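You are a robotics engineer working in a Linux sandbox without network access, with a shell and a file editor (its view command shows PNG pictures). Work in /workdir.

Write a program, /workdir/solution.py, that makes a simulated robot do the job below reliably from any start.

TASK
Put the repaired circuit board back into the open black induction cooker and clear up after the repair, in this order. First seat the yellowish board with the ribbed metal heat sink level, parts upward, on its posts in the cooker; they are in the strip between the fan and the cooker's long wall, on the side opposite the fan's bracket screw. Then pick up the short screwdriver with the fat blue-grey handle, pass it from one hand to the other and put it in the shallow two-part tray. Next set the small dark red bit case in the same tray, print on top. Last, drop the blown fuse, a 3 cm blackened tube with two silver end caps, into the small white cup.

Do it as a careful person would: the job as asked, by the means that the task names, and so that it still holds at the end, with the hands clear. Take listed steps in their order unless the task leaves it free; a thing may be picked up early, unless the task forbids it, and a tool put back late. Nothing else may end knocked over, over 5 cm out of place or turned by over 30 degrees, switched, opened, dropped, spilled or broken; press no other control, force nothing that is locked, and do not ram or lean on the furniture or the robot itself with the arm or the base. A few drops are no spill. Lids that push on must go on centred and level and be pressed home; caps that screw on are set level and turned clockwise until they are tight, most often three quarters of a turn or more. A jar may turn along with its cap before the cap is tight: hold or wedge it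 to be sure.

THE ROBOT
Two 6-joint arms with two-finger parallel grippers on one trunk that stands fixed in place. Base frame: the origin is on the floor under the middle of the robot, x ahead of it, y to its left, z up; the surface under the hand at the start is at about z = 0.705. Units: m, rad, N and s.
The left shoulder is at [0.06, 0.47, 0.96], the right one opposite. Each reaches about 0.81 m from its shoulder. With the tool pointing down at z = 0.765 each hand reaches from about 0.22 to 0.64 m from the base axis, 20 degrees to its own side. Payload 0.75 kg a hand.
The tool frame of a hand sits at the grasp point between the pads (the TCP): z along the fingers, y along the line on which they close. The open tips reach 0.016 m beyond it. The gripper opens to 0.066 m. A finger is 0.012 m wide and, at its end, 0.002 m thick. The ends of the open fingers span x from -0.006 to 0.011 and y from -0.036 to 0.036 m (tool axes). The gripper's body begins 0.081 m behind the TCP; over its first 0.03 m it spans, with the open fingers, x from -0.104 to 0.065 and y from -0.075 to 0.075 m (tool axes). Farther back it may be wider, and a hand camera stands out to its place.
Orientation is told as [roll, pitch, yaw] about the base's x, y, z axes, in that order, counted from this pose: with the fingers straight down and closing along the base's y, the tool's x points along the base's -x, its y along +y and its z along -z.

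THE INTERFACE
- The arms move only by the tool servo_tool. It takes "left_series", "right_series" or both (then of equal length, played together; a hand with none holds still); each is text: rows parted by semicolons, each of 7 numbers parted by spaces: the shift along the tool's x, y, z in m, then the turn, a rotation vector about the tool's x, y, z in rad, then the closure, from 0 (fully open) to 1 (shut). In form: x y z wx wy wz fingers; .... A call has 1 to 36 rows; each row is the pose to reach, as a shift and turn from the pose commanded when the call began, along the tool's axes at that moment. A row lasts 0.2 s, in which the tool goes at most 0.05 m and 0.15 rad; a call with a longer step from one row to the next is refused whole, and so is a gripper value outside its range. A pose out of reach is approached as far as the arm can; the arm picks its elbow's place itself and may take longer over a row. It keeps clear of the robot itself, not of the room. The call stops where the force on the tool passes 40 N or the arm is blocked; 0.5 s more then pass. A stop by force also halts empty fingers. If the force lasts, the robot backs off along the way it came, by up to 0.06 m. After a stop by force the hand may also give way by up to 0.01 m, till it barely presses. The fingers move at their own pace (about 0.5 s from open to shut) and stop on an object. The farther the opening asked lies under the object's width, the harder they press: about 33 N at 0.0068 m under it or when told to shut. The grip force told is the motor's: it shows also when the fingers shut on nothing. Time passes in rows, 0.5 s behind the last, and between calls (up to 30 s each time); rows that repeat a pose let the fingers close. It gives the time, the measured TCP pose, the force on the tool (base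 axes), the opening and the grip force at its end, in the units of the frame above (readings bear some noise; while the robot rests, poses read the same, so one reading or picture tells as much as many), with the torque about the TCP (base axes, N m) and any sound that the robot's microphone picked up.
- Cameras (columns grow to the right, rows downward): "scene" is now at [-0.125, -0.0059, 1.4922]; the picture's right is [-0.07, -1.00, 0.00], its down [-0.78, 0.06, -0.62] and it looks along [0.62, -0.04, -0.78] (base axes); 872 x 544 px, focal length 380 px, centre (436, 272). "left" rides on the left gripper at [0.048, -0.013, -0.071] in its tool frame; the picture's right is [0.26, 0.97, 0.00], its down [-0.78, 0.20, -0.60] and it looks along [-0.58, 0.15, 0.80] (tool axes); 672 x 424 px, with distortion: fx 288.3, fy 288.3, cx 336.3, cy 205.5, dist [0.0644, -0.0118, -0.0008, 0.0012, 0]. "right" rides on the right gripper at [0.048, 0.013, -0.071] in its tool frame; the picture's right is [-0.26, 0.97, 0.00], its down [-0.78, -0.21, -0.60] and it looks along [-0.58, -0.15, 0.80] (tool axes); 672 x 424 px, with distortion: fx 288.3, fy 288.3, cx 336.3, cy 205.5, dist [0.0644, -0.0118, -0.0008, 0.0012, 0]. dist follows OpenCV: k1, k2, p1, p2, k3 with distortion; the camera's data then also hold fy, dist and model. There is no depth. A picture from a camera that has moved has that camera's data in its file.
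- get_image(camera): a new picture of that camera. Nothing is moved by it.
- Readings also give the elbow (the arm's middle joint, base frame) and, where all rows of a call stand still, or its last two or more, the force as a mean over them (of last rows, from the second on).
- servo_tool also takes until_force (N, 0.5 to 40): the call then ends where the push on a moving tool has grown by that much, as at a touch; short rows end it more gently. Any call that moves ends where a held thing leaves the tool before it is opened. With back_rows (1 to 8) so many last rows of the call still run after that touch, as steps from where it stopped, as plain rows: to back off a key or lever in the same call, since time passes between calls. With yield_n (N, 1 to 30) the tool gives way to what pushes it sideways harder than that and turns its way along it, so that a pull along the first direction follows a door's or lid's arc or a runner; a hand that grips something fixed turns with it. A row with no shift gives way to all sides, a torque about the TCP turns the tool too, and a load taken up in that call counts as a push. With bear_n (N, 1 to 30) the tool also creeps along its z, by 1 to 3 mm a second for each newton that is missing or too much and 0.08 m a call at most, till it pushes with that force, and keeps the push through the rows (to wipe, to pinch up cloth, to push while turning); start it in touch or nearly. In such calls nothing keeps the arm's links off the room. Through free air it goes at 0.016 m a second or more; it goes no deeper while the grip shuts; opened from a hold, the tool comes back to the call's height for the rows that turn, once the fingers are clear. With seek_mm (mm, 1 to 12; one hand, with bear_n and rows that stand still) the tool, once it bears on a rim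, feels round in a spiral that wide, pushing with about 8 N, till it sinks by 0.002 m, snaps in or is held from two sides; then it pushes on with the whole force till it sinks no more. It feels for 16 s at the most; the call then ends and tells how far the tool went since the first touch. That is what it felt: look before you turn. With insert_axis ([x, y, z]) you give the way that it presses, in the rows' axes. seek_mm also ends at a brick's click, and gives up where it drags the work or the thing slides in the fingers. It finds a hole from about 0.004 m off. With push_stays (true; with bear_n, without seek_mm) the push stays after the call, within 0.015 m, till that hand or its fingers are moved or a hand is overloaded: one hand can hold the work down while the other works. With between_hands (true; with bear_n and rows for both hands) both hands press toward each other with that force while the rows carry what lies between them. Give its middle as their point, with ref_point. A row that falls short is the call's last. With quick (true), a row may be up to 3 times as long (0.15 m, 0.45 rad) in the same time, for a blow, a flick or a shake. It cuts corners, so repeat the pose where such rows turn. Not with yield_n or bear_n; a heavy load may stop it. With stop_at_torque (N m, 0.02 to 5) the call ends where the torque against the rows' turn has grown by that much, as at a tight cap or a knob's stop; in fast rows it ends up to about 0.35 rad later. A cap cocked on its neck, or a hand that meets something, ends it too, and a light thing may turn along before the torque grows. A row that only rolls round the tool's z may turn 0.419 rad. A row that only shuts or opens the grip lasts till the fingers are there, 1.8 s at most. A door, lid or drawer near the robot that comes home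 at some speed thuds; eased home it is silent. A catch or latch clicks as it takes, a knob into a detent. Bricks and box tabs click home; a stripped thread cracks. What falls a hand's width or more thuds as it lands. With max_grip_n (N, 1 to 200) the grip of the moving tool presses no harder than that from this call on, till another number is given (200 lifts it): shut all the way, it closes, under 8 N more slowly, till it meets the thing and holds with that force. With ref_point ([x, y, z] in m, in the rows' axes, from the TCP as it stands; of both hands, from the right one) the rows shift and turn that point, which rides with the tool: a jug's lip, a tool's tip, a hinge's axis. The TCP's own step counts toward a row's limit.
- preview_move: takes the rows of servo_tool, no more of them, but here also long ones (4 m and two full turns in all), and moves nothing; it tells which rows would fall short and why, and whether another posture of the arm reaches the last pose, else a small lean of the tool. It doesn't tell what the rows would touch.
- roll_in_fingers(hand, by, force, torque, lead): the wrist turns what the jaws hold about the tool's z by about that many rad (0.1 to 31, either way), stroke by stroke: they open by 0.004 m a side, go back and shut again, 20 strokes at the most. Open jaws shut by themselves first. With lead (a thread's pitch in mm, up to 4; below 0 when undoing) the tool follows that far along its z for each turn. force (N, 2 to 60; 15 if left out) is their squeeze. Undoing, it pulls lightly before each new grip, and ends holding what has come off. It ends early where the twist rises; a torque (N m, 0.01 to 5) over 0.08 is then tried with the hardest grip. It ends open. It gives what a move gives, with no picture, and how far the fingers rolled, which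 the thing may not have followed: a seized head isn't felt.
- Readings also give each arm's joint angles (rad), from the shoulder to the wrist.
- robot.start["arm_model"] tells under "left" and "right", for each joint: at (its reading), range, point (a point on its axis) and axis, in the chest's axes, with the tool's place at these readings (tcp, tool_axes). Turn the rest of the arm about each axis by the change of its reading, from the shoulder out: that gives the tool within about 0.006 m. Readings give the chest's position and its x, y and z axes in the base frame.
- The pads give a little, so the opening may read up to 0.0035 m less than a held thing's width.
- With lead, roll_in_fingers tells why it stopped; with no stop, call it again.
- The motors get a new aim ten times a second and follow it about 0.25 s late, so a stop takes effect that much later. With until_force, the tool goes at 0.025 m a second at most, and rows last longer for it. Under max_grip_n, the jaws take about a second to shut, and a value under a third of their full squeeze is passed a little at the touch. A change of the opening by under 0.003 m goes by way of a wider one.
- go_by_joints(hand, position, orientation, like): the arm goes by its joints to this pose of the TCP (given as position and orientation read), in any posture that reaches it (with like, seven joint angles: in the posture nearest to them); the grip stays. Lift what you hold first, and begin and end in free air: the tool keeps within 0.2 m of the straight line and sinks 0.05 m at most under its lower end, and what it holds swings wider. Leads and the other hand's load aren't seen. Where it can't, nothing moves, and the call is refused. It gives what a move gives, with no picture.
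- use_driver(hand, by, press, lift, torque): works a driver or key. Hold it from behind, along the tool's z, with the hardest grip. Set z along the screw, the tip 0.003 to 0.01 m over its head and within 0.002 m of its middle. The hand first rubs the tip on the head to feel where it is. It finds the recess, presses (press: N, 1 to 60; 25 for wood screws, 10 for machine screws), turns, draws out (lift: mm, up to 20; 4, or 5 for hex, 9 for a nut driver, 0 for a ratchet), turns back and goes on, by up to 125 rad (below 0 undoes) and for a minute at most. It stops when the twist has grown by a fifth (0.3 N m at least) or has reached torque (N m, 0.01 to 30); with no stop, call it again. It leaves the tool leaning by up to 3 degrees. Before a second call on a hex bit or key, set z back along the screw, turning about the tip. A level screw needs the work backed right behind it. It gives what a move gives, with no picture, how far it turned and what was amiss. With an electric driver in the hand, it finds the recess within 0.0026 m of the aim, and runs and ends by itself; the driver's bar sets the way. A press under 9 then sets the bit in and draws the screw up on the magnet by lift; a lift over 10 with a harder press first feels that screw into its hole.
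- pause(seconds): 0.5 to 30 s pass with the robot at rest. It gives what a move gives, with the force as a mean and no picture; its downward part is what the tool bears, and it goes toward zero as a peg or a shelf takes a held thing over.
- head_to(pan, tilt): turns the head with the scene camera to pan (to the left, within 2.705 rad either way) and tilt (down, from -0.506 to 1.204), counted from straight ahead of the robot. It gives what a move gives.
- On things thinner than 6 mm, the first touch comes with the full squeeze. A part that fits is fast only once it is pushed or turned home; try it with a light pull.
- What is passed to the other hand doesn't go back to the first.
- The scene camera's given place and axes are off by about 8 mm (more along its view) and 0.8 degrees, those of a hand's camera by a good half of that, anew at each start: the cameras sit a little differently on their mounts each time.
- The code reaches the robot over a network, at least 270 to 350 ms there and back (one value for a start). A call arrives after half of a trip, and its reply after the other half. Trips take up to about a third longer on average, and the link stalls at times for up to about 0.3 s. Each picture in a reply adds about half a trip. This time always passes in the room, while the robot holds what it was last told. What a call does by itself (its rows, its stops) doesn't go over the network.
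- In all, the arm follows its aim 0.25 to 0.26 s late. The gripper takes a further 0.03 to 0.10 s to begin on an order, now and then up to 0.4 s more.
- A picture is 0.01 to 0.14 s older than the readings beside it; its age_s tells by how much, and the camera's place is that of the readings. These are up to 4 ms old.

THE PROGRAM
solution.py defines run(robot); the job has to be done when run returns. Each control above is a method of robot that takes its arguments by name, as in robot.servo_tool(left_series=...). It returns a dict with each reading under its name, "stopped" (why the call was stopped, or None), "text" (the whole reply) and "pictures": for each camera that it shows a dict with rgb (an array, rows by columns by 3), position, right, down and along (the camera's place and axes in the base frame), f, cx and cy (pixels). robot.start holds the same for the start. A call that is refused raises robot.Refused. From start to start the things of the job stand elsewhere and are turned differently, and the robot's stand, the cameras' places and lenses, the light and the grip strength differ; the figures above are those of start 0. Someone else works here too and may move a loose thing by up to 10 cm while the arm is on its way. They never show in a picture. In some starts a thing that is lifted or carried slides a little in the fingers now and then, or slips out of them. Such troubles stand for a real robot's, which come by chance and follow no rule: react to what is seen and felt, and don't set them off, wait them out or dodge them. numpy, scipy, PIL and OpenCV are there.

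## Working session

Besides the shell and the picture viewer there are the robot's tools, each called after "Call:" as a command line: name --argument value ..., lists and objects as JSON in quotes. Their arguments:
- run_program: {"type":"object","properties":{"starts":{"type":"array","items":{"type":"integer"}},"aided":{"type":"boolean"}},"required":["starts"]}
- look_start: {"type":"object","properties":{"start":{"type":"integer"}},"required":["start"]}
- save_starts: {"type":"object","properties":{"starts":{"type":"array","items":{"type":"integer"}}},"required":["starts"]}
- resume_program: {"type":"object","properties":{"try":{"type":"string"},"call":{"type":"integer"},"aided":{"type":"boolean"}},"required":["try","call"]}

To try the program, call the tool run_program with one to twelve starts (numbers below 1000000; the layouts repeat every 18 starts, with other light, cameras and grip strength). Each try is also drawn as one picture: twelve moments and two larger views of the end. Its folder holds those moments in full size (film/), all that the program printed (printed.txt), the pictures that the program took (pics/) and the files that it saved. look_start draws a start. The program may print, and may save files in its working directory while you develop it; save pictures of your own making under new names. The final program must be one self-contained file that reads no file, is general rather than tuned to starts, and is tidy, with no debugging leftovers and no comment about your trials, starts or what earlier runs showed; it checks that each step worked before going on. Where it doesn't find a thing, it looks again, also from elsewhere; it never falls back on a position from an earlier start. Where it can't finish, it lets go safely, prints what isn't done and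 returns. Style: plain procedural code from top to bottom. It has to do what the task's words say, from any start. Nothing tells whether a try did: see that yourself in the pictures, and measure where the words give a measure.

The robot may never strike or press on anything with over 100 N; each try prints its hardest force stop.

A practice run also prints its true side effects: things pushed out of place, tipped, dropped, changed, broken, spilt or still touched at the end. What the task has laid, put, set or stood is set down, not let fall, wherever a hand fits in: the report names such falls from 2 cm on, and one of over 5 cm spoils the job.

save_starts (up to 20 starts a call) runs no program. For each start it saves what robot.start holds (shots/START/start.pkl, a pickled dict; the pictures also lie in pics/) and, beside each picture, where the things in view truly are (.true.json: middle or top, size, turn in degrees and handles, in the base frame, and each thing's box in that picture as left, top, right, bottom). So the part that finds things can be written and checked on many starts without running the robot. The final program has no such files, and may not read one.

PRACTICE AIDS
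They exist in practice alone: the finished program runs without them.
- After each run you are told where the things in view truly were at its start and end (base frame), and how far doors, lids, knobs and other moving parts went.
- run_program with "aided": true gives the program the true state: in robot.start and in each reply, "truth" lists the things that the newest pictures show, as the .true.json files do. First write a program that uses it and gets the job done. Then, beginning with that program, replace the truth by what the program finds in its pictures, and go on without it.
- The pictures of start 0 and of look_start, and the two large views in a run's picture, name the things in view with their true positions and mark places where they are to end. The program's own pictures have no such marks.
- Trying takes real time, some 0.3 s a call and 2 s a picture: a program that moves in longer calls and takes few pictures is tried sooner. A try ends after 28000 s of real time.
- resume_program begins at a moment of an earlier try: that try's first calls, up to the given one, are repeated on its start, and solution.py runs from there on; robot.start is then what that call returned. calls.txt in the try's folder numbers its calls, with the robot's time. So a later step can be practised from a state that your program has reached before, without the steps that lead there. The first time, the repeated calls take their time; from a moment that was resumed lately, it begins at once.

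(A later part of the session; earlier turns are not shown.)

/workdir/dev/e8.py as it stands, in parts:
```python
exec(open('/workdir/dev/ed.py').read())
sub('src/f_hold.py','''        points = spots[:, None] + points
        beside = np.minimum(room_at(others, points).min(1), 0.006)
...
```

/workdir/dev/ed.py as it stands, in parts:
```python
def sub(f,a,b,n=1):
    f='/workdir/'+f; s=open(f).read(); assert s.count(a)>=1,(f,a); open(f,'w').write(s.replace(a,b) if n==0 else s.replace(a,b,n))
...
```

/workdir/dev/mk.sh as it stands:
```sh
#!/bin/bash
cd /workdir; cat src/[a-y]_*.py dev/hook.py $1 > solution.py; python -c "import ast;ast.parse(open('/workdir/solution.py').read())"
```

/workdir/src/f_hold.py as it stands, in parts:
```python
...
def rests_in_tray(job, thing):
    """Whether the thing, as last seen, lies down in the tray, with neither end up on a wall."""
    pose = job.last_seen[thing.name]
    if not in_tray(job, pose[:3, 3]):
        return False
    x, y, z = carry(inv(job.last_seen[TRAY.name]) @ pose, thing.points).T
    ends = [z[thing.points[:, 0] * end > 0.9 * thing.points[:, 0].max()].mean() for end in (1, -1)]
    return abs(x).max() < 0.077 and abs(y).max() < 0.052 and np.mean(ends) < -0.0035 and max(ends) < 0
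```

View /workdir/dev/va.png

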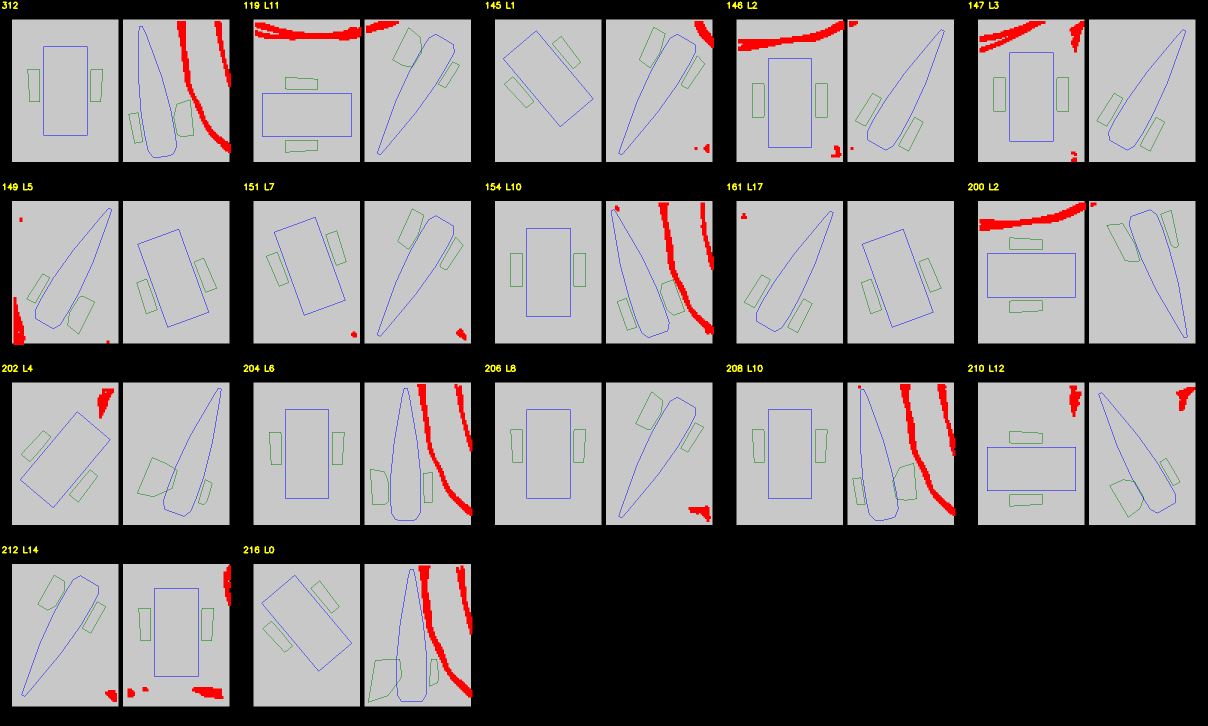

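```bash
cd /workdir && python - <<'EOF'
exec(open('/workdir/dev/ed.py').read())
sub('src/f_hold.py','np.mean(ends) < -0.0035 and max(ends) < 0\n','np.mean(ends) < -0.0025 and max(ends) < 0.001\n')
EOF
cat dev/full.py; cat dev/dry.py | head -60; cat dev/rep.py
```

```text
_run, _see, _take_hold, _tray_place, _confirm, _judge, _calibrate, _feel, _contents, _find_cooker = run, see_through, take_hold, tray_place, confirm, judge, calibrate, feel_board, shows_contents, find_cooker
T0 = _time.time()
def see_through(job, step, name):
    print('== %s v%d t%.0f real %.0fs cpu %.0f' % (step.__name__, len(DEV.views), DEV.t, _time.time() - T0, _time.process_time()))
    ok = _see(job, step, name)
    if not ok: _print('NOT DONE', name)
    return ok
def take_hold(job, arm, thing, grip, resting):
    try: _take_hold(job, arm, thing, grip, resting)
    finally: print(' hold', arm.name[0], thing.name, 'v%d open %.1f lean %.2f' % (len(DEV.views), arm.opening * 1e3, tilt_of(where(arm) @ DOWN)))
def tray_place(job, arm, thing, grips):
    W = _tray_place(job, arm, thing, grips); p, g = W; DEV.notes.append(('place', thing.name, job.tray_room, p, g, len(DEV.views)))
    print(' place', thing.name, '%.0f %.0f %.0f yaw %.0f roll %.2f pitch %.2f lean %.2f' % (*p[:3, 3] * 1e3, np.degrees(heading(p[:3, 0])), np.arcsin(p[2, 1]), np.arcsin(p[2, 0]), tilt_of(g @ DOWN))); return W
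def judge(*a):
    r = _judge(*a); DEV.scores = getattr(DEV, 'scores', [])[-8:] + [r[0]]; return r
def confirm(job, arm, thing):
    before = job.last_seen[thing.name]; ok = _confirm(job, arm, thing); now = job.last_seen[thing.name]
    print(' confirm', thing.name, 'v%d %.2f' % (len(DEV.views) - 1, max(DEV.scores[-2:])), versus(thing, before), '->', versus(thing, now), '' if ok else 'FAILED'); return ok
def calibrate(job, view, least_score=6):
    n = _calibrate(job, view, least_score); DEV.marks = getattr(DEV, 'marks', []) + [n]; return n
def feel_board(job, arm):
    before = arm.load.pose; _feel(job, arm)
    print(' feel v%d %.2f' % (len(DEV.views) - 1, max(DEV.scores[-6:])), mm(step_to(before, arm.load.pose)))
def shows_contents(view, cup):
    r = _contents(view, cup); print(' contents v%d' % view.n, r); return r
def find_cooker(job):
    c = _find_cooker(job); t = true_cooker()
    print(' cooker', mm(step_to(t, c)), 'lamp', ((job.lamp - t[:3, 3] - [0.2024, -0.305, 0.266]) * 1e3).round()); return c
def run(robot):
    DEV.loud = 1
    try: _run(robot); take_view(DEV.job)
    except Exception:
        import traceback; print(traceback.format_exc()); _print('CRASH', traceback.format_exc()[-300:])
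    finally: keep(); print('marks', ''.join(map(str, getattr(DEV, 'marks', []))), 't%.0f real %.0fs cpu %.0f' % (DEV.t, _time.time() - T0, _time.process_time()))
"""kinematic dry run on the true places of all layouts"""
exec(open('/workdir/dev/ld.py').read())
import json
class Refused(Exception): pass
class Bot:
    Refused=Refused
def dry(s,lamp_dx=0):
    global job,T,send,take_view,sight,confirm,calibrate,feel_board,find_cooker,clutter,shows_print,fuse_in_cup,fits_near,log
    bot=Bot(); bot.start=pickle.load(open(f'/workdir/shots/{s}/start.pkl','rb')); T={}
    for f in glob.glob(f'/workdir/shots/{s}/pics/*.true.json'):
        for t in json.load(open(f))['things']: T[t['name']]=t
    c=np.array(T['cooker circuit board']['centre'])-[0.048,-0.113,0]; ck=shift(c[0]+.0046,c[1],.735)@turn(z=.035)
    P=lambda n,dz: shift(*T[n]['centre'])@shift(0,0,dz)@turn(z=np.radians(T[n]['yaw']))
    W={'tray':P('sorting tray',0.011),'cup':P('parts washing cup',0.025),'board':P('cooker circuit board',-.0117),'bit case':P('dark red bit case',0.008),
       'screwdriver':shift(c[0]-0.026,c[1]+0.134,0.717)@turn(z=np.radians(-88)),'fuse':shift(c[0]-0.02,c[1]+0.055,0.716)@turn(z=-1.5)@turn(y=-0.3)}
    log=Record(rows=0,worst={},tag='',out='%2d'%s,views=0); held={}
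    def note(k,v):
        if v<log.worst.get(k,(9,''))[0]: log.worst[k]=(v,log.tag)
    def send(job,arm,poses,**o):
        trav=any(f.name=='travel' for f in __import__('traceback').extract_stack()[-3:])
        for i,p in enumerate(poses):
            if not o: arm.q=joint_angles(arm,p); arm.q=arm.q+arm.sag*0
            h=where(arm); log.rows+=1
            if trav and 0<i<len(poses)-1: note('tip',tip_gap(job,arm,h))
            note('hand',hand_gap(job,h)); note('lamp',lamp_gap(job,h)); note('elbow',arm.q[2]/10); note('apart',hands_apart(h,where(other(job,arm))))
            if arm.load and arm.load.thing is not SCREWDRIVER: note('-'+arm.load.thing.name[:4],0.705-carry(h@arm.load.pose,arm.load.thing.points)[:,2].min())
        log.rows+=4; arm.command=poses[-1]; arm.opening=(1-arm.closure)*0.066
        if arm.load: W[arm.load.thing.name]=where(arm)@arm.load.pose; arm.opening=arm.load.least_opening+0.005
    def take_view(job,arm=None,of_load=False):
        log.views+=1; return Record(pose=where(arm)@arm.mount) if arm else None
    def sight(job,arm,thing,place,yaws):
        log.tag='look '+thing.name; p=W[thing.name]; a=look_at(job,arm,p[:3,3],look_distance(thing),yaws[0]); b=look_at(job,arm,p[:3,3],look_distance(thing),yaws[1],earlier=a); 
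        note('par',angle_between(a.pose[:3,3]-p[:3,3],b.pose[:3,3]-p[:3,3])/10); log.tag=thing.name
        return [(1,p if thing in(BOARD,FUSE) else shift(*p[:3,3])@turn(z=heading(p[:3,0])),[a,b])]
    def confirm(*a): log.views+=1; return True
    def calibrate(*a): return 3
    def feel_board(*a): log.views+=1
    def fits_near(job,thing,*a): return [(1,W[thing.name])]
    def find_cooker(job):
        for a in job.arms.values(): park(job,a)
        job.lamp=np.r_[c[:2]+[0.207+lamp_dx,-0.305],1.001]; job.scene=None; log.tag='survey'; return ck
    def clutter(views,plane,half,bg):
        g=plane_grid(plane,half,CELL); l=carry(inv(W['screwdriver']),g); return (abs(l[...,0])<0.044)&(norm(l[...,1:],axis=2)<0.012)
    def shows_print(job): return True
    def fuse_in_cup(job,arm):
        cup=W['cup'][:3,3]; v=look_at(job,arm,cup,0.17,-2.6*arm.side,steep=True); log.out+=' steep %.2f'%angle_between(v.pose[:3,3]-cup,np.array([0,0,1.])); return True
    job=set_up(bot); job.board_arm=job.arms['right']
    for a in job.arms.values(): a.sag*=0
    for step,name in [(get_bearings,'b')]+STEPS: see_through(job,step,name)
    print(log.out,'| %.0fs %dv'%(log.rows*0.2,log.views),' '.join('%s %.0f(%s)'%(k,v*1e3,t[:9]) for k,(v,t) in log.worst.items()),flush=True)
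JOINT_PLAY*=0; JOINT_SAG*=0
_th,_sd=take_hold,set_down
def take_hold(job,arm,thing,grip,resting):
    global set_fingers
    sf=set_fingers; set_fingers=lambda job,arm,*a,**k:(setattr(arm,'opening',grip_width(thing,grip)),setattr(arm,'closure',1))
    _th(job,arm,thing,grip,resting); set_fingers=sf; log.out+=' %s:%s%.2f(%.0f %.0f)'%(thing.name[:2],arm.name[0],tilt_of(where(arm)@DOWN),grip[0,3]*1e3,finger_room(job,thing,grip)[1]*1e3)
def set_down(job,arm,goal):
    p=inv(job.last_seen['tray'])@goal@arm.load.pose; log.out+='[%.0f %.0f y%.0f t%.2f]'%(*p[:2,3]*1e3,np.degrees(heading(p[:3,0])),tilt_of(goal@DOWN)); _sd(job,arm,goal)
for s in eval(sys.argv[1]): dry(s,float(sys.argv[2]))
"""short report of dev.txt: only what is unusual"""
import sys,glob,re,os
for d in sorted(glob.glob('/workdir/runs/%s_*'%sys.argv[1])):
    s=int(d.split('start')[1]); print('###',s,'L%d'%(s%18), open(d+'/printed.txt').read()[:300].replace('\n',' | ') if os.path.exists(d+'/printed.txt') else '')
    if not os.path.exists(d+'/dev.txt'): continue
    o=[]; last=None
    for l in open(d+'/dev.txt'):
        l=l.rstrip(); m=re.match(r' fit (.*) \[(\d+), (\d+)\] ([\d.]+).*(\[.*\])',l)
        if m:
            sc=float(m[4]); key=m[2]
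            if key!=last or sc>0.4: o.append('%s%s:%.0f'%(m[1][:2],'' if key!=last else '+',sc*100))
            last=key; continue
        if l.startswith(' fit') or l.startswith(' cooker') or l.startswith(' place'): continue
        if l.startswith('=='): o.append('|'); continue
        m=re.match(r' confirm (.*) v(\d+) ([\d.]+)',l)
        if m: o.append('c%.0f%s'%(float(m[3])*100,'FAIL@'+m[2] if 'FAILED' in l else '')); continue
        m=re.match(r' hold (.) .* v(\d+) open ([\d.]+)',l)
        if m: o.append('H%s%s'%(m[1],m[3])); continue
        m=re.match(r'  held . (.*) v(\d+) true-mine \(tool\) (\S+) (\S+) (\S+)',l)
        if m:
            if max(abs(float(x)) for x in m.groups()[2:])>3.5: o.append('(held@%s %s %s %s)'%m.groups()[1:])
            continue
        m=re.match(r' feel v(\d+) ([\d.]+) \((\S+) (\S+) (\S+)\|(\S+)',l)
        if m:
            if max(abs(float(x)) for x in m.groups()[2:])>2.5 or float(m[2])<0.42: o.append('(feel@%s %s: %s %s %s|%s)'%m.groups())
            continue
        if l.startswith(' contents'): o.append('in' if 'True' in l else 'empty'); continue
        if l.startswith('marks'): o.append(l[l.index(' t'):].split(' real')[0]); continue
        o.append('\n   !'+l.strip()[:150]+'\n  ')
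    print('  ',' '.join(o))
```

```bash
cd /workdir && sed -i 's/^def tray_place(job, arm, thing, grips):/def tray_place(job, arm, thing, *grips):/; s/_tray_place(job, arm, thing, grips)/_tray_place(job, arm, thing, *grips)/' dev/full.py && grep -n "good_grips\|tray_place" dev/fault.py dev/full.py; timeout 400 python dev/dry.py "[1,4,6]" 0; dev/mk.sh dev/full.py && python dev/names.py solution.py
```

```text
dev/full.py:1:_run, _see, _take_hold, _tray_place, _confirm, _judge, _calibrate, _feel, _contents, _find_cooker = run, see_through, take_hold, tray_place, confirm, judge, calibrate, feel_board, shows_contents, find_cooker
dev/full.py:11:def tray_place(job, arm, thing, *grips):
dev/full.py:12:    W = _tray_place(job, arm, thing, *grips); p, g = W; DEV.notes.append(('place', thing.name, job.tray_room, p, g, len(DEV.views)))
 1 bo:l0.30(28 0) sc:l0.00(6 0) sc:r1.17(-25 -4)[-43 -4 y-120 t0.33] bi:r0.24(3 0)[35 -0 y70 t0.24] fu:l0.00(9 0) steep 0.14 | 268s 48v hand 11(screwdriv) lamp 25(bit case) elbow 95(survey) apart 99() tip 16(screwdriv) par 41(look cup) -boar -60(board) -bit  -55(tray) -fuse -89(fuse)
 4 bo:r0.65(28 0) sc:l0.00(6 0) sc:r1.16(-24 -4)[51 -2 y-70 t0.47] bi:r0.24(-3 0)[-37 -0 y-50 t0.24] fu:l0.00(9 0) steep 0.11 | 259s 48v hand 11(screwdriv) lamp 14(screwdriv) elbow 79(screwdriv) apart 85() tip 15(screwdriv) par 44(look bit ) -boar -60(board) -bit  -50(tray) -fuse -81(fuse)
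 6 bo:r0.60(28 0) sc:l0.00(6 0) sc:r1.15(-23 -4)[-31 2 y60 t0.00] bi:r0.12(-1 0)[37 0 y90 t0.12] fu:l0.15(8 0) steep 0.22 | 254s 48v hand 11(screwdriv) lamp 25(look bit ) elbow 85(fuse) apart 99(screwdriv) tip 15(screwdriv) par 42(look cup) -boar -60(board) -bit  -50(tray) -fuse -70(fuse)
unused: ['_']
long lines: [1533, 1535, 1539, 1544, 1546, 1547, 1561, 1562, 1564, 1571, 1575, 1578, 1579, 1583, 1586, 1594, 1600, 1602, 1605, 1611]
```

Call:
run_program --starts '[274,292,235,240,226,234]' --aided true

```text
start 274: the program ran to its end; ended at 537 s after 198 calls; force stops 0; side effects: none; picture: runs/023_start274/film.png
truly, at the start (base frame, m): cooker circuit board middle [0.496, -0.029, 0.756], turned -116.0 degrees; stubby screwdriver middle [0.422, 0.218, 0.717], turned -90.0 degrees; sorting tray middle [0.606, -0.195, 0.716], turned -3.0 degrees; dark red bit case middle [0.452, -0.253, 0.713], turned 25.0 degrees; blackened fuse middle [0.43, 0.139, 0.716], turned -90.0 degrees; parts washing cup middle [0.64, 0.19, 0.73], turned -90.0 degrees; red-tipped tester probe middle [0.388, -0.123, 0.716], turned 3.0 degrees; black-tipped tester probe middle [0.386, -0.11, 0.716], turned 3.0 degrees; flat steel bar middle [0.362, -0.122, 0.708], turned -178.0 degrees; fan bracket screw middle [0.367, 0.023, 0.729], turned -88.0 degrees; fan motor middle [0.339, -0.32, 0.726], turned -70.0 degrees; lamp shade middle [0.655, -0.242, 1.047], turned to -0.0 degrees (shut -25.0, open 25.0); cooker fan rotor middle [0.431, 0.016, 0.718], turned to -0.0 degrees (shut 0.0, open 360.0); induction cooker base middle [0.448, 0.084, 0.725], turned -88.0 degrees; black tester lead middle [0.461, -0.323, 0.731]; red tester lead middle [0.477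, -0.312, 0.73]
truly, at the end (base frame, m): cooker circuit board middle [0.542, 0.014, 0.728], turned -88.0 degrees; cooker's board posts top [0.544, 0.014, 0.715], turned -88.0 degrees; stubby screwdriver middle [0.655, -0.194, 0.717], turned 72.0 degrees; sorting tray middle [0.605, -0.195, 0.716], turned -3.0 degrees; dark red bit case middle [0.571, -0.193, 0.716], turned -51.0 degrees; blackened fuse middle [0.644, 0.182, 0.712], turned 22.0 degrees; parts washing cup middle [0.64, 0.19, 0.73], turned -90.0 degrees; cooker mains cord middle [0.343, 0.37, 0.752]; stiff wire offcut middle [0.366, 0.375, 0.755], turned -5.0 degrees; stiff wire offcut middle [0.357, 0.398, 0.753], turned -9.0 degrees; bridge rectifier middle [0.331, 0.389, 0.734], turned -119.0 degrees; stiff wire offcut middle [0.361, 0.393, 0.747], turned 128.0 degrees; stiff wire offcut middle [0.379, 0.379, 0.757], turned 53.0 degrees; relay middle [0.362, 0.365, 0.74], turned -103.0 degrees; turntable motor middle [0.376, 0.415, 0.757], turned -81.0 degrees; fan motor middle [0.339, -0.32, 0.726], turned -70.0 degrees
truly, parts that move: lamp shade turns from -25 (shut) to 25 (open) degrees: -0 at the start, -0 to -0 on the way, -0 at the end; cooker fan rotor turns from 0 (shut) to 360 (open) degrees: -0 at the start, -0 to 0.1 on the way, 0.1 at the end; digital multimeter dial turns from 0 (shut) to 135 (open) degrees: -0 at the start, -0 to -0 on the way, -0 at the end; torch switch slides from 0 (shut) to 5 (open) mm: 0 at the start, 0 to 0 on the way, 0 at the end; lamp switch slides from 0 (shut) to 8 (open) mm: 8 at the start, 8 to 8 on the way, 8 at the end; small fan rotor turns from 0 (shut) to 360 (open) degrees: 0 at the start, 0 to 0 on the way, 0 at the end

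start 292: the program ran to its end; ended at 547 s after 200 calls; force stops 0; side effects: none; picture: runs/023_start292/film.png
truly, at the start (base frame, m): cooker circuit board middle [0.496, -0.029, 0.756], turned -116.0 degrees; stubby screwdriver middle [0.422, 0.218, 0.717], turned -90.0 degrees; sorting tray middle [0.606, -0.195, 0.716], turned -3.0 degrees; dark red bit case middle [0.452, -0.253, 0.713], turned 25.0 degrees; blackened fuse middle [0.43, 0.139, 0.716], turned -90.0 degrees; parts washing cup middle [0.64, 0.19, 0.73], turned -90.0 degrees; lamp shade middle [0.655, -0.242, 1.047], turned to -0.0 degrees (shut -25.0, open 25.0); fan motor middle [0.339, -0.32, 0.726], turned -70.0 degrees; red-tipped tester probe middle [0.388, -0.123, 0.716], turned 3.0 degrees; black-tipped tester probe middle [0.386, -0.11, 0.716], turned 3.0 degrees; flat steel bar middle [0.362, -0.122, 0.708], turned -178.0 degrees; black tester lead middle [0.461, -0.323, 0.731]; red tester lead middle [0.477, -0.312, 0.73]; fan bracket screw middle [0.367, 0.023, 0.729], turned -88.0 degrees; induction cooker base middle [0.448, 0.084, 0.725], turned -88.0 degrees; round steel tube middle [0.493, -0.344, 0.716], turned -2.0 degrees
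truly, at the end (base frame, m): cooker circuit board middle [0.542, 0.015, 0.728], turned -88.0 degrees; cooker's board posts top [0.542, 0.015, 0.715], turned -88.0 degrees; stubby screwdriver middle [0.658, -0.195, 0.717], turned 70.0 degrees; sorting tray middle [0.604, -0.195, 0.716], turned -3.0 degrees; dark red bit case middle [0.571, -0.193, 0.716], turned -54.0 degrees; blackened fuse middle [0.639, 0.191, 0.712], turned -31.0 degrees; parts washing cup middle [0.638, 0.19, 0.73], turned -91.0 degrees; cooker mains cord middle [0.342, 0.37, 0.752]; stiff wire offcut middle [0.366, 0.375, 0.755], turned -5.0 degrees; stiff wire offcut middle [0.357, 0.398, 0.753], turned -9.0 degrees; bridge rectifier middle [0.331, 0.389, 0.734], turned -119.0 degrees; stiff wire offcut middle [0.361, 0.393, 0.747], turned 128.0 degrees; stiff wire offcut middle [0.379, 0.379, 0.757], turned 53.0 degrees; relay middle [0.362, 0.365, 0.74], turned -103.0 degrees; turntable motor middle [0.376, 0.415, 0.757], turned -81.0 degrees; fan motor middle [0.339, -0.32, 0.726], turned -70.0 degrees
truly, parts that move: lamp shade turns from -25 (shut) to 25 (open) degrees: -0 at the start, -0 to -0 on the way, -0 at the end; cooker fan rotor turns from 0 (shut) to 360 (open) degrees: -0 at the start, -0 to -0 on the way, -0 at the end; digital multimeter dial turns from 0 (shut) to 135 (open) degrees: -0 at the start, -0 to -0 on the way, -0 at the end; torch switch slides from 0 (shut) to 5 (open) mm: 0 at the start, 0 to 0 on the way, 0 at the end; lamp switch slides from 0 (shut) to 8 (open) mm: 8 at the start, 8 to 8 on the way, 8 at the end; small fan rotor turns from 0 (shut) to 360 (open) degrees: 0 at the start, 0 to 0 on the way, 0 at the end

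start 235: the program ran to its end; ended at 526 s after 206 calls; force stops 0; side effects: none; picture: runs/023_start235/film.png
truly, at the start (base frame, m): cooker circuit board middle [0.446, 0.021, 0.756], turned -116.0 degrees; cooker's board posts top [0.491, 0.065, 0.715], turned -88.0 degrees; stubby screwdriver middle [0.372, 0.268, 0.717], turned -90.0 degrees; sorting tray middle [0.509, -0.167, 0.716], turned 93.0 degrees; dark red bit case middle [0.379, -0.203, 0.713], turned -87.0 degrees; blackened fuse middle [0.38, 0.189, 0.716], turned -90.0 degrees; parts washing cup middle [0.593, 0.222, 0.73], turned 4.0 degrees; lamp shade middle [0.605, -0.192, 1.047], turned to -0.0 degrees (shut -25.0, open 25.0); digital multimeter dial middle [0.453, 0.367, 0.743], turned to -0.0 degrees (shut 0.0, open 135.0); needle multimeter dial middle [0.527, 0.494, 0.861], turned to 0.0 degrees (shut 0.0, open 80.0); red meter lead middle [0.439, 0.432, 0.77]; digital multimeter middle [0.469, 0.383, 0.743], turned 6.0 degrees; black meter lead middle [0.418, 0.458, 0.774]; red-tipped tester probe middle [0.338, -0.073, 0.716], turned 3.0 degrees; black-tipped tester probe middle [0.336, -0.06, 0.716], turned 3.0 degrees; timer switch middle [0.538, 0.467, 0.798], turned -85.0 degrees
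truly, at the end (base frame, m): cooker circuit board middle [0.491, 0.064, 0.728], turned -88.0 degrees; cooker's board posts top [0.492, 0.065, 0.715], turned -88.0 degrees; stubby screwdriver middle [0.516, -0.212, 0.717], turned -29.0 degrees; sorting tray middle [0.508, -0.168, 0.716], turned 93.0 degrees; dark red bit case middle [0.511, -0.134, 0.716], turned -7.0 degrees; blackened fuse middle [0.589, 0.227, 0.712], turned -105.0 degrees; parts washing cup middle [0.593, 0.222, 0.73], turned 4.0 degrees; cooker mains cord middle [0.292, 0.42, 0.752]; stiff wire offcut middle [0.316, 0.425, 0.755], turned -5.0 degrees; stiff wire offcut middle [0.329, 0.429, 0.757], turned 53.0 degrees; relay middle [0.312, 0.415, 0.74], turned -103.0 degrees; stiff wire offcut middle [0.307, 0.448, 0.753], turned -9.0 degrees; stiff wire offcut middle [0.311, 0.443, 0.747], turned 128.0 degrees; bridge rectifier middle [0.281, 0.439, 0.734], turned -119.0 degrees; turntable motor middle [0.326, 0.465, 0.757], turned -81.0 degrees; fan motor middle [0.289, -0.27, 0.726], turned -70.0 degrees
truly, parts that move: lamp shade turns from -25 (shut) to 25 (open) degrees: -0 at the start, -0 to -0 on the way, -0 at the end; digital multimeter dial turns from 0 (shut) to 135 (open) degrees: -0 at the start, -0 to -0 on the way, -0 at the end; needle multimeter dial turns from 0 (shut) to 80 (open) degrees: 0 at the start, 0 to 0 on the way, 0 at the end; cooker fan rotor turns from 0 (shut) to 360 (open) degrees: -0 at the start, -0 to -0 on the way, 0 at the end; torch switch slides from 0 (shut) to 5 (open) mm: 0 at the start, 0 to 0 on the way, 0 at the end; clamp meter jaw lever turns from 0 (shut) to 24 (open) degrees: -0 at the start, -0 to -0 on the way, -0 at the end; lamp switch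 slides from 0 (shut) to 8 (open) mm: 8 at the start, 8 to 8 on the way, 8 at the end; small fan rotor turns from 0 (shut) to 360 (open) degrees: 0 at the start, 0 to 0 on the way, 0 at the end

start 240: the program ran to its end; ended at 534 s after 191 calls; force stops 0; side effects: none; picture: runs/023_start240/film.png
truly, at the start (base frame, m): cooker circuit board middle [0.546, -0.079, 0.756], turned -116.0 degrees; cooker's board posts top [0.591, -0.035, 0.715], turned -88.0 degrees; stubby screwdriver middle [0.472, 0.168, 0.717], turned -90.0 degrees; sorting tray middle [0.55, -0.28, 0.716], turned -90.0 degrees; dark red bit case middle [0.432, -0.235, 0.713], turned 64.0 degrees; blackened fuse middle [0.48, 0.089, 0.716], turned -90.0 degrees; parts washing cup middle [0.69, 0.14, 0.73], turned -90.0 degrees; lamp shade middle [0.705, -0.292, 1.047], turned to -0.0 degrees (shut -25.0, open 25.0); black tester lead middle [0.511, -0.373, 0.732]; red tester lead middle [0.526, -0.362, 0.732]; fan motor middle [0.389, -0.37, 0.726], turned -70.0 degrees; fan bracket screw middle [0.417, -0.027, 0.729], turned -88.0 degrees; round steel tube middle [0.543, -0.394, 0.716], turned -2.0 degrees; induction cooker base middle [0.498, 0.033, 0.725], turned -88.0 degrees; red-tipped tester probe middle [0.438, -0.173, 0.716], turned 3.0 degrees; cooker mains cord middle [0.392, 0.32, 0.752]
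truly, at the end (base frame, m): cooker circuit board middle [0.592, -0.034, 0.728], turned -88.0 degrees; cooker's board posts top [0.592, -0.035, 0.715], turned -88.0 degrees; stubby screwdriver middle [0.55, -0.308, 0.718], turned 36.0 degrees; sorting tray middle [0.55, -0.28, 0.716], turned -90.0 degrees; dark red bit case middle [0.553, -0.242, 0.716], turned 0.0 degrees; blackened fuse middle [0.679, 0.146, 0.712], turned -124.0 degrees; parts washing cup middle [0.688, 0.14, 0.73], turned -90.0 degrees; cooker mains cord middle [0.392, 0.32, 0.752]; bridge rectifier middle [0.381, 0.339, 0.734], turned -119.0 degrees; stiff wire offcut middle [0.407, 0.348, 0.753], turned -9.0 degrees; stiff wire offcut middle [0.416, 0.325, 0.755], turned -5.0 degrees; stiff wire offcut middle [0.411, 0.343, 0.747], turned 128.0 degrees; turntable motor middle [0.426, 0.365, 0.757], turned -81.0 degrees; ceramic terminal middle [0.4, 0.373, 0.737], turned 143.0 degrees; stiff wire offcut middle [0.429, 0.329, 0.757], turned 53.0 degrees; fan motor middle [0.389, -0.37, 0.726], turned -70.0 degrees
truly, parts that move: lamp shade turns from -25 (shut) to 25 (open) degrees: -0 at the start, -0 to -0 on the way, -0 at the end; cooker fan rotor turns from 0 (shut) to 360 (open) degrees: -0 at the start, -0 to -0 on the way, -0 at the end; digital multimeter dial turns from 0 (shut) to 135 (open) degrees: -0 at the start, -0 to -0 on the way, -0 at the end; torch switch slides from 0 (shut) to 5 (open) mm: 0 at the start, 0 to 0 on the way, 0 at the end; lamp switch slides from 0 (shut) to 8 (open) mm: 8 at the start, 8 to 8 on the way, 8 at the end; small fan rotor turns from 0 (shut) to 360 (open) degrees: 0 at the start, 0 to 0 on the way, 0 at the end; needle multimeter dial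 turns from 0 (shut) to 80 (open) degrees: 0 at the start, 0 to 0 on the way, 0 at the end

start 226: the program ran to its end; ended at 560 s after 209 calls; force stops 0; side effects: none; picture: runs/023_start226/film.png
truly, at the start (base frame, m): cooker circuit board middle [0.446, 0.021, 0.756], turned -116.0 degrees; cooker's board posts top [0.491, 0.065, 0.715], turned -88.0 degrees; stubby screwdriver middle [0.372, 0.268, 0.717], turned -90.0 degrees; sorting tray middle [0.45, -0.18, 0.716], turned -90.0 degrees; dark red bit case middle [0.356, -0.167, 0.713], turned 86.0 degrees; blackened fuse middle [0.38, 0.189, 0.716], turned -90.0 degrees; parts washing cup middle [0.59, 0.24, 0.73], turned -90.0 degrees; lamp shade middle [0.605, -0.192, 1.047], turned to -0.0 degrees (shut -25.0, open 25.0); induction cooker base middle [0.398, 0.134, 0.725], turned -88.0 degrees; red-tipped tester probe middle [0.338, -0.073, 0.716], turned 3.0 degrees; black-tipped tester probe middle [0.336, -0.06, 0.716], turned 3.0 degrees; digital multimeter dial middle [0.453, 0.367, 0.743], turned to -0.0 degrees (shut 0.0, open 135.0); flat steel bar middle [0.312, -0.072, 0.708], turned -178.0 degrees; cooker fan rotor middle [0.381, 0.066, 0.718], turned to -0.0 degrees (shut 0.0, open 360.0); red meter probe middle [0.319, 0.355, 0.71], turned 176.0 degrees; stiff wire offcut middle [0.316, 0.425, 0.755], turned -5.0 degrees
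truly, at the end (base frame, m): cooker circuit board middle [0.492, 0.063, 0.728], turned -88.0 degrees; cooker's board posts top [0.491, 0.065, 0.715], turned -88.0 degrees; stubby screwdriver middle [0.448, -0.214, 0.717], turned 171.0 degrees; sorting tray middle [0.45, -0.18, 0.716], turned -90.0 degrees; dark red bit case middle [0.452, -0.143, 0.716], turned 180.0 degrees; blackened fuse middle [0.593, 0.241, 0.712], turned -9.0 degrees; parts washing cup middle [0.59, 0.24, 0.73], turned -90.0 degrees; cooker mains cord middle [0.292, 0.42, 0.752]; stiff wire offcut middle [0.316, 0.425, 0.755], turned -5.0 degrees; stiff wire offcut middle [0.329, 0.429, 0.757], turned 53.0 degrees; relay middle [0.312, 0.415, 0.74], turned -103.0 degrees; stiff wire offcut middle [0.307, 0.448, 0.753], turned -9.0 degrees; stiff wire offcut middle [0.311, 0.443, 0.747], turned 128.0 degrees; fan motor middle [0.289, -0.27, 0.726], turned -70.0 degrees; bridge rectifier middle [0.281, 0.439, 0.734], turned -119.0 degrees; turntable motor middle [0.326, 0.465, 0.757], turned -81.0 degrees
truly, parts that move: lamp shade turns from -25 (shut) to 25 (open) degrees: -0 at the start, -0 to -0 on the way, -0 at the end; digital multimeter dial turns from 0 (shut) to 135 (open) degrees: -0 at the start, -0 to -0 on the way, -0 at the end; cooker fan rotor turns from 0 (shut) to 360 (open) degrees: -0 at the start, -0 to -0 on the way, -0 at the end; torch switch slides from 0 (shut) to 5 (open) mm: 0 at the start, 0 to 0 on the way, 0 at the end; clamp meter jaw lever turns from 0 (shut) to 24 (open) degrees: -0 at the start, -0 to -0 on the way, -0 at the end; small fan rotor turns from 0 (shut) to 360 (open) degrees: 0 at the start, 0 to 0 on the way, 0 at the end

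start 234: the program ran to its end; ended at 822 s after 323 calls; force stops 0; side effects: none; picture: runs/023_start234/film.png
truly, at the start (base frame, m): cooker circuit board middle [0.446, -0.029, 0.756], turned -116.0 degrees; cooker's board posts top [0.491, 0.015, 0.715], turned -88.0 degrees; stubby screwdriver middle [0.372, 0.218, 0.717], turned -90.0 degrees; sorting tray middle [0.45, -0.23, 0.716], turned -90.0 degrees; dark red bit case middle [0.349, -0.221, 0.713], turned -18.0 degrees; blackened fuse middle [0.38, 0.139, 0.716], turned -90.0 degrees; parts washing cup middle [0.59, 0.19, 0.73], turned -90.0 degrees; induction cooker base middle [0.398, 0.084, 0.725], turned -88.0 degrees; fan bracket screw middle [0.317, 0.023, 0.729], turned -88.0 degrees; cooker fan rotor middle [0.381, 0.016, 0.718], turned to -0.0 degrees (shut 0.0, open 360.0); digital multimeter dial middle [0.453, 0.317, 0.743], turned to -0.0 degrees (shut 0.0, open 135.0); lamp shade middle [0.605, -0.242, 1.047], turned to -0.0 degrees (shut -25.0, open 25.0); digital multimeter middle [0.469, 0.333, 0.743], turned 6.0 degrees; stiff wire offcut middle [0.561, 0.095, 0.707], turned -90.0 degrees; red meter probe middle [0.319, 0.305, 0.71], turned 176.0 degrees; red meter lead middle [0.439, 0.382, 0.77]
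truly, at the end (base frame, m): cooker circuit board middle [0.489, 0.014, 0.728], turned -90.0 degrees; cooker's board posts top [0.488, 0.012, 0.715], turned -89.0 degrees; stubby screwdriver middle [0.448, -0.26, 0.717], turned 177.0 degrees; sorting tray middle [0.451, -0.23, 0.716], turned -90.0 degrees; dark red bit case middle [0.452, -0.194, 0.716], turned 0.0 degrees; blackened fuse middle [0.597, 0.197, 0.712], turned -41.0 degrees; parts washing cup middle [0.59, 0.19, 0.73], turned -90.0 degrees; cooker mains cord middle [0.292, 0.37, 0.752]; stiff wire offcut middle [0.316, 0.375, 0.755], turned -5.0 degrees; stiff wire offcut middle [0.329, 0.379, 0.757], turned 53.0 degrees; stiff wire offcut middle [0.307, 0.398, 0.753], turned -9.0 degrees; stiff wire offcut middle [0.311, 0.393, 0.747], turned 128.0 degrees; turntable motor middle [0.326, 0.415, 0.757], turned -81.0 degrees; relay middle [0.312, 0.365, 0.74], turned -103.0 degrees; bridge rectifier middle [0.281, 0.389, 0.734], turned -119.0 degrees; fan motor middle [0.289, -0.32, 0.726], turned -70.0 degrees
truly, parts that move: cooker fan rotor turns from 0 (shut) to 360 (open) degrees: -0 at the start, -0 to 0.1 on the way, 0 at the end; digital multimeter dial turns from 0 (shut) to 135 (open) degrees: -0 at the start, -0 to -0 on the way, -0 at the end; lamp shade turns from -25 (shut) to 25 (open) degrees: -0 at the start, -0 to -0 on the way, -0 at the end; torch switch slides from 0 (shut) to 5 (open) mm: 0 at the start, 0 to 0 on the way, 0 at the end; small fan rotor turns from 0 (shut) to 360 (open) degrees: 0 at the start, 0 to 0 on the way, 0 at the end
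```

```bash
cd /workdir; python dev/rep.py 023 | grep -v '^ *$' | grep -v 'film capacitor'
```

```text
### 226 L10 
   | | bo:72 c62 Hl26.5 (feel@20 0.61: -0.2 -1.8 -2.1|-5.3) bo:80 | tr:70 sc:54 c58 Hl17.3 Hr19.0 c52 sc:58 | bi:79 tr:62 c70 Hr29.2 c59 bi:78 | cu:58 fu:68 c55 Hl5.0 c63 cu:58 in |  t560
### 234 L0 
   | | bo:75 c66 Hr26.7 (held@21 -2.2 0.9 -3.8) (feel@21 0.52: -0.3 3.2 -1.1|-0.0) bo:74 c68 Hr26.8 (feel@25 0.49: 0.3 1.3 2.5|4.3) (held@28 -1.8 0.1 -4.0) (feel@28 0.51: 0.1 4.1 -0.8|-0.1) bo:76 bo:75 c67 Hr26.5 (feel@49 0.52: 0.9 0.7 2.9|5.5) (held@50 4.1 -1.6 2.3) (held@52 4.1 -2.1 1.3) (feel@52 0.62: 0.4 -1.1 -2.4|-4.3) bo:78 | tr:73 sc:58 c47 Hl17.3 Hr19.2 (held@60 -5.6 3.3 0.4) c47 sc:71 | bi:79 tr:65 c69 Hr29.2 c58 bi:83 | cu:64 fu:64 c63 Hl5.1 c59 cu:63 in |  t822
### 235 L1 
   | | bo:73 c60 Hl26.4 bo:76 | tr:74 sc:59 c54 Hl17.3 Hr19.3 c62 sc:57 | bi:69 tr:71 c67 Hr28.7 c53 bi:63 | cu:55 fu:72 c64 Hl5.1 c57 cu:54 in |  t526
### 240 L6 
   | | bo:75 c61 Hr26.6 bo:74 | tr:68 sc:49 c50 Hl17.0 Hr19.6 c53 sc:63 | bi:80 tr:71 c74 Hr29.2 c50 bi:80 | cu:47 fu:55 c62 Hl5.0 c44 cu:55 empty empty in |  t533
### 274 L4 
   | | bo:74 c63 Hr26.8 bo:78 | tr:77 sc:54 c58 Hl17.3 Hr19.4 c44 sc:57 | bi:70 tr:60 c66 Hr30.1 c51 bi:67 | cu:59 fu:63 c60 Hl4.9 c52 cu:56 in |  t536
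### 292 L4 
   | | bo:72 c61 Hr26.3 bo:75 | tr:74 sc:54 c53 Hl17.1 Hr19.5 (held@29 1.3 -3.3 7.1) c34 sc:41 | bi:71 tr:62 c65 Hr29.5 (held@38 -3.9 1.9 1.3) c48 bi:60 | cu:56 fu:58 c65 Hl5.2 c51 cu:59 in |  t546
```

```bash
cd /workdir && sed -n 1,75p runs/023_start234/dev.txt | cut -c1-170; cat src/c_calib.py
```

```text
== get_bearings v0 t0 real 0s cpu 1
 cooker (5.1 -3.0 0.0|0.0 0.0 -0.3) lamp [ -9. -10.   2.]
== seat_board v15 t83 real 183s cpu 29
 fit board [15] 0.67 0.32 [-0.2 -0.2 0.6 -0 t0]
 fit board [16] 0.79 [-0.2 -0.1 0.4 -1 t0]
 fit board [15, 16] 0.75 [-0.2 -0.3 0.7 -1 t0]
 fit board [16] 0.29 [-33.0 35.2 0.6 -52 t0]
 fit board [15, 16] 0.27 [-35.7 36.5 0.4 -63 t0]
 confirm board v17 0.66 [-0.1 -0.0 0.7 -1 t0] -> [0.0 -0.3 0.7 -1 t0] 
 hold r board v18 open 26.7 lean 0.40
  held r board v18 true-mine (tool) 0.6 -0.5 0.4 yaw -88/-87 tilt 0/0
 feel v18 0.47 (0.7 -0.6 0.2|-0.0 -0.1 0.1)
  held r board v19 true-mine (tool) 0.5 -0.0 1.3 yaw -88/-87 tilt 1/0
 feel v19 0.53 (0.1 0.1 -0.2|-0.0 -0.1 -0.1)
  held r board v20 true-mine (tool) -0.3 0.7 0.6 yaw -88/-87 tilt 0/0
 feel v20 0.58 (0.2 0.3 0.2|-0.0 0.0 0.0)
  held r board v21 true-mine (tool) -2.2 0.9 -3.8 yaw -87/-87 tilt 8/0
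 feel v21 0.52 (-0.3 3.2 -1.1|-0.0 1.4 -1.0)
 fit board [22] 0.75 0.32 [0.5 -0.3 0.3 -0 t0]
 fit board [23] 0.73 [0.2 0.5 -0.1 0 t0]
 fit board [22, 23] 0.74 [0.1 -0.2 1.0 -0 t0]
 fit board [23] 0.31 0.29 [78.1 -53.3 -3.9 -80 t0]
 confirm board v24 0.68 [0.4 -0.1 1.0 -0 t0] -> [0.3 0.6 1.0 -0 t0] 
 hold r board v25 open 26.8 lean 0.45
  held r board v25 true-mine (tool) -0.6 -0.5 1.2 yaw -88/-88 tilt 1/0
 feel v25 0.49 (0.3 1.3 2.5|4.3 -0.2 0.1)
  held r board v26 true-mine (tool) 1.0 0.1 2.5 yaw -88/-87 tilt 4/0
 feel v26 0.54 (0.1 0.1 -1.0|-1.9 0.2 0.2)
  held r board v27 true-mine (tool) 0.0 -0.0 0.9 yaw -88/-87 tilt 1/0
 feel v27 0.58 (-0.2 0.5 -0.1|0.1 1.2 -0.1)
  held r board v28 true-mine (tool) -1.8 0.1 -4.0 yaw -87/-88 tilt 8/0
 feel v28 0.51 (0.1 4.1 -0.8|-0.1 1.7 -1.4)
 fit board [29] 0.76 0.31 [0.1 -0.8 0.6 0 t0]
 fit board [30] 0.76 [-0.3 -0.1 0.7 0 t0]
 fit board [29, 30] 0.76 [-0.3 -0.6 1.2 0 t0]
 fit board [30] 0.30 0.28 [82.5 -73.0 3.7 -90 t0]
 fit board [29, 30] 0.27 [80.8 -73.0 0.0 -93 t0]
 cooker (3.0 -4.7 0.0|0.0 0.0 -0.8) lamp [ -9. -10.   2.]
 fit board [46] 0.73 0.31 [2.7 1.6 0.3 1 t0]
 fit board [47] 0.76 [2.4 1.9 0.2 1 t0]
 fit board [46, 47] 0.75 [2.4 1.6 0.6 1 t0]
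 fit board [47] 0.31 0.28 [79.7 -70.7 0.5 -90 t0]
 fit board [46, 47] 0.28 [83.7 -73.5 -5.4 -97 t0]
 confirm board v48 0.67 [2.4 1.6 0.6 1 t0] -> [2.5 1.8 0.6 1 t0] 
 hold r board v49 open 26.5 lean 0.45
  held r board v49 true-mine (tool) 2.1 -2.8 -0.8 yaw -88/-88 tilt 1/0
 feel v49 0.52 (0.9 0.7 2.9|5.5 -0.6 0.0)
  held r board v50 true-mine (tool) 4.1 -1.6 2.3 yaw -88/-87 tilt 5/0
 feel v50 0.57 (0.3 -0.1 -0.1|-0.2 -0.3 -0.1)
  held r board v51 true-mine (tool) 2.3 -1.6 1.1 yaw -88/-88 tilt 4/0
 feel v51 0.57 (-0.6 0.8 0.2|-0.2 0.9 -0.2)
  held r board v52 true-mine (tool) 4.1 -2.1 1.3 yaw -88/-88 tilt 3/0
 feel v52 0.62 (0.4 -1.1 -2.4|-4.3 0.6 0.4)
 fit board [53] 0.76 0.29 [2.4 1.8 0.2 0 t0]
 fit board [54] 0.75 [2.1 2.2 -0.1 0 t0]
 fit board [53, 54] 0.78 [2.0 1.8 0.5 -0 t0]
== stow_screwdriver v55 t491 real 1023s cpu 144
 fit tray [31] 0.68 0.29 [-0.5 -9.2 1.3 -0 t0]
 fit tray [55] 0.76 [3.4 2.1 -1.6 0 t0]
 fit tray [56] 0.68 [3.1 2.0 -1.5 0 t0]
 fit tray [55, 56] 0.73 [3.3 2.1 -1.6 0 t0]
 place screwdriver 33 0 -2 yaw -90 roll 0.45 pitch 0.00 lean 0.15
 fit screwdriver [57] 0.62 0.39 [1.9 1.8 -2.0 -3 t3]
 fit screwdriver [58] 0.58 [1.7 -0.4 -5.1 -1 t3]
 fit screwdriver [57, 58] 0.58 [1.3 2.1 -1.0 -1 t3]
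 fit screwdriver [58] 0.32 0.25 [-1.4 31.4 -1.0 -174 t3]
 fit screwdriver [57, 58] 0.31 [1.1 33.2 -0.7 178 t3]
 fit screwdriver [58] 0.22 0.22 [-12.9 38.3 0.8 98 t3]
 fit screwdriver [57, 58] 0.24 [-38.2 39.6 22.3 115 t3]
 confirm screwdriver v59 0.47 [1.3 2.1 -1.0 -1 t3] -> [1.3 2.0 -1.0 -1 t3] 
 hold l screwdriver v60 open 17.3 lean 0.02
 hold r screwdriver v60 open 19.2 lean 1.16
 place screwdriver 33 0 -2 yaw -90 roll 0.45 pitch 0.00 lean 0.15
  held r screwdriver v60 true-mine (tool) -5.6 3.3 0.4 yaw -180/-180 tilt 107/25
 confirm tray v60 0.47 [3.3 2.1 -1.6 0 t0] -> [2.8 1.9 -1.6 0 t0] 


# ---------------------------------------------------------------- calibration

# The cooker's frame lies in the middle of its screw bosses, level with their tops.
# Its y runs along the long walls, away from the fan; the board's posts are toward +x.
# Bright round marks in the cooker: seven bosses and the fan's label.
MARKS = np.array([[120.8, 168.8, 0], [121.8, 21.3, 0], [121.4, -170.1, 0], [-121.4, -166.7, 0],
                  [-123.7, 10.6, 0], [-120.8, 168.0, 0], [-7.1, 164.7, 0], [-24.2, -66.7, -1.9]]) / 1000
# How each looks: its radius, then its brightness in quarters of that from the middle out.
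MARK_LOOKS = [(0.0064, [0, 1, 0.85, 0.55, 0])] * 7 + [(0.013, [0.9, 0.9, 1, 1, 0])]
COOKER_ERROR = np.array([0.015, 0.012, 0.025])


def unpack(job, state):
    """The cooker's pose and both arms' errors, from unknowns counted in their likely sizes."""
    x, y, yaw = state[:3] * COOKER_ERROR
    errors = dict(zip(SIDES, state[3:].reshape(2, -1) * ARM_ERROR))
    return job.rough_cooker @ twist([x, y, 0, 0, 0, yaw]), errors


def mark_pixels(job, state, view, marks):
    cooker, errors = unpack(job, state)
    eye = eye_pose(view.arm, view.q, errors[view.arm.name])
    return to_pixels(view, carry(inv(eye) @ cooker, MARKS[marks])).ravel()


def round_spots(view, centre, radius, shades, reach):
    """Pixels near a point that show a level round mark, each with how well it fits."""
    cell = radius / 8
    grid = plane_grid(shift(*centre), reach + 11 * cell, cell)
    patch = sample(np.sqrt(view.image.mean(2)), project(view, grid))
    quarters = norm(plane_grid(np.eye(4), 10 * cell, cell), axis=2) / radius * 4
    blur = 0.9 * norm(view.pose[:3, 3] - centre) / view.focal[0] / cell
    pattern = cv2.GaussianBlur(np.float32(np.interp(quarters - 0.5, range(5), shades)), (0, 0), blur)
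    fit = cv2.matchTemplate(patch, pattern, cv2.TM_CCOEFF_NORMED)
    peaks = (fit == cv2.dilate(fit, np.ones((11, 11)))) & (fit > 0.65)
    spots = []
    for row, column in np.argwhere(peaks[1:-1, 1:-1]) + 1:
        lines = fit[row, column - 1:column + 2], fit[row - 1:row + 2, column]
        offset = [(a - c) / (2 * min(a - 2 * b + c, -1e-6)) for a, b, c in lines]
        spot = grid[row + 10, column + 10] + np.r_[offset, 0] * cell
        sight = view.pose[:3, 3] - spot
        if sight[2] > 0.45 * norm(sight) and visible(view, plane_grid(shift(*spot), radius, radius)).all():
            spots.append((project(view, spot), fit[row, column]))
    return spots


def match_marks(job, view):
    """The likeliest pairing of the cooker's marks with spots in the picture."""
    marks = np.arange(len(MARKS))
    expected = mark_pixels(job, job.state, view, marks)
    slopes = np.transpose([mark_pixels(job, job.state + 0.01 * unit, view, marks) - expected
                           for unit in np.eye(len(job.state))]) / 0.01
    spread = slopes @ job.doubt @ slopes.T
    spread += np.diag(0.8 + 0.003 * np.diag(spread))
    guesses = [(0.0, [], expected, spread)]
    for mark, centre in zip(marks, carry(job.cooker, MARKS)):
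        rows = slice(2 * mark, 2 * mark + 2)
        stray = 3.5 * np.sqrt(np.trace(spread[rows, rows]))
        if norm(expected[rows] - view.centre) > 400 + min(stray, 100):
            continue
        reach = min(stray * norm(centre - view.pose[:3, 3]) / view.focal[0], 0.12)
        spots = round_spots(view, centre, *MARK_LOOKS[mark], reach)
        for score, pairs, mean, cov in list(guesses):
            weight = inv(cov[rows, rows])
            gain = cov[:, rows] @ weight
            for pixel, fit in spots:
                miss = pixel - mean[rows]
                merit = 7 + 14 * (fit - 0.8) + (np.log(np.linalg.det(weight)) - miss @ weight @ miss) / 2
                if miss @ weight @ miss < 16:
                    guesses.append((score + merit, pairs + [(mark, pixel)], mean + gain @ miss,
                                    cov - gain @ cov[rows]))
        guesses = sorted(guesses, key=lambda guess: -guess[0])[:300]
    return guesses[0][:2]


def calibrate(job, view, least_score=6):
    """Refit the cooker's pose and the arms' errors with the marks that this view shows."""
    aim_view(view)
    score, pairs = match_marks(job, view)
    if score < least_score:
        return 0
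    job.sightings[id(view)] = (view, [mark for mark, _ in pairs], np.ravel([pixel for _, pixel in pairs]))

    def misfit(state):
        misses = np.concatenate([mark_pixels(job, state, seen, marks) - pixels
                                 for seen, marks, pixels in job.sightings.values()]) / 0.4
        return np.r_[misses / (1 + (misses / 3)**2)**0.25, state]

    fit = least_squares(misfit, job.state, method="lm", xtol=1e-4, ftol=1e-5)
    job.state, job.doubt = fit.x, inv(fit.jac.T @ fit.jac)
    job.cooker, errors = unpack(job, job.state)
    for hand, arm in job.arms.items():
        arm.error = errors[hand]
    aim_view(view)
    return len(pairs)


def begin_calibration(job, cooker):
    job.cooker = job.rough_cooker = cooker
    job.state = np.zeros(len(COOKER_ERROR) + 2 * len(ARM_ERROR))
    job.doubt = np.eye(len(job.state))
    job.sightings = {}
    for arm in job.arms.values():
        arm.error = 0 * ARM_ERROR
```

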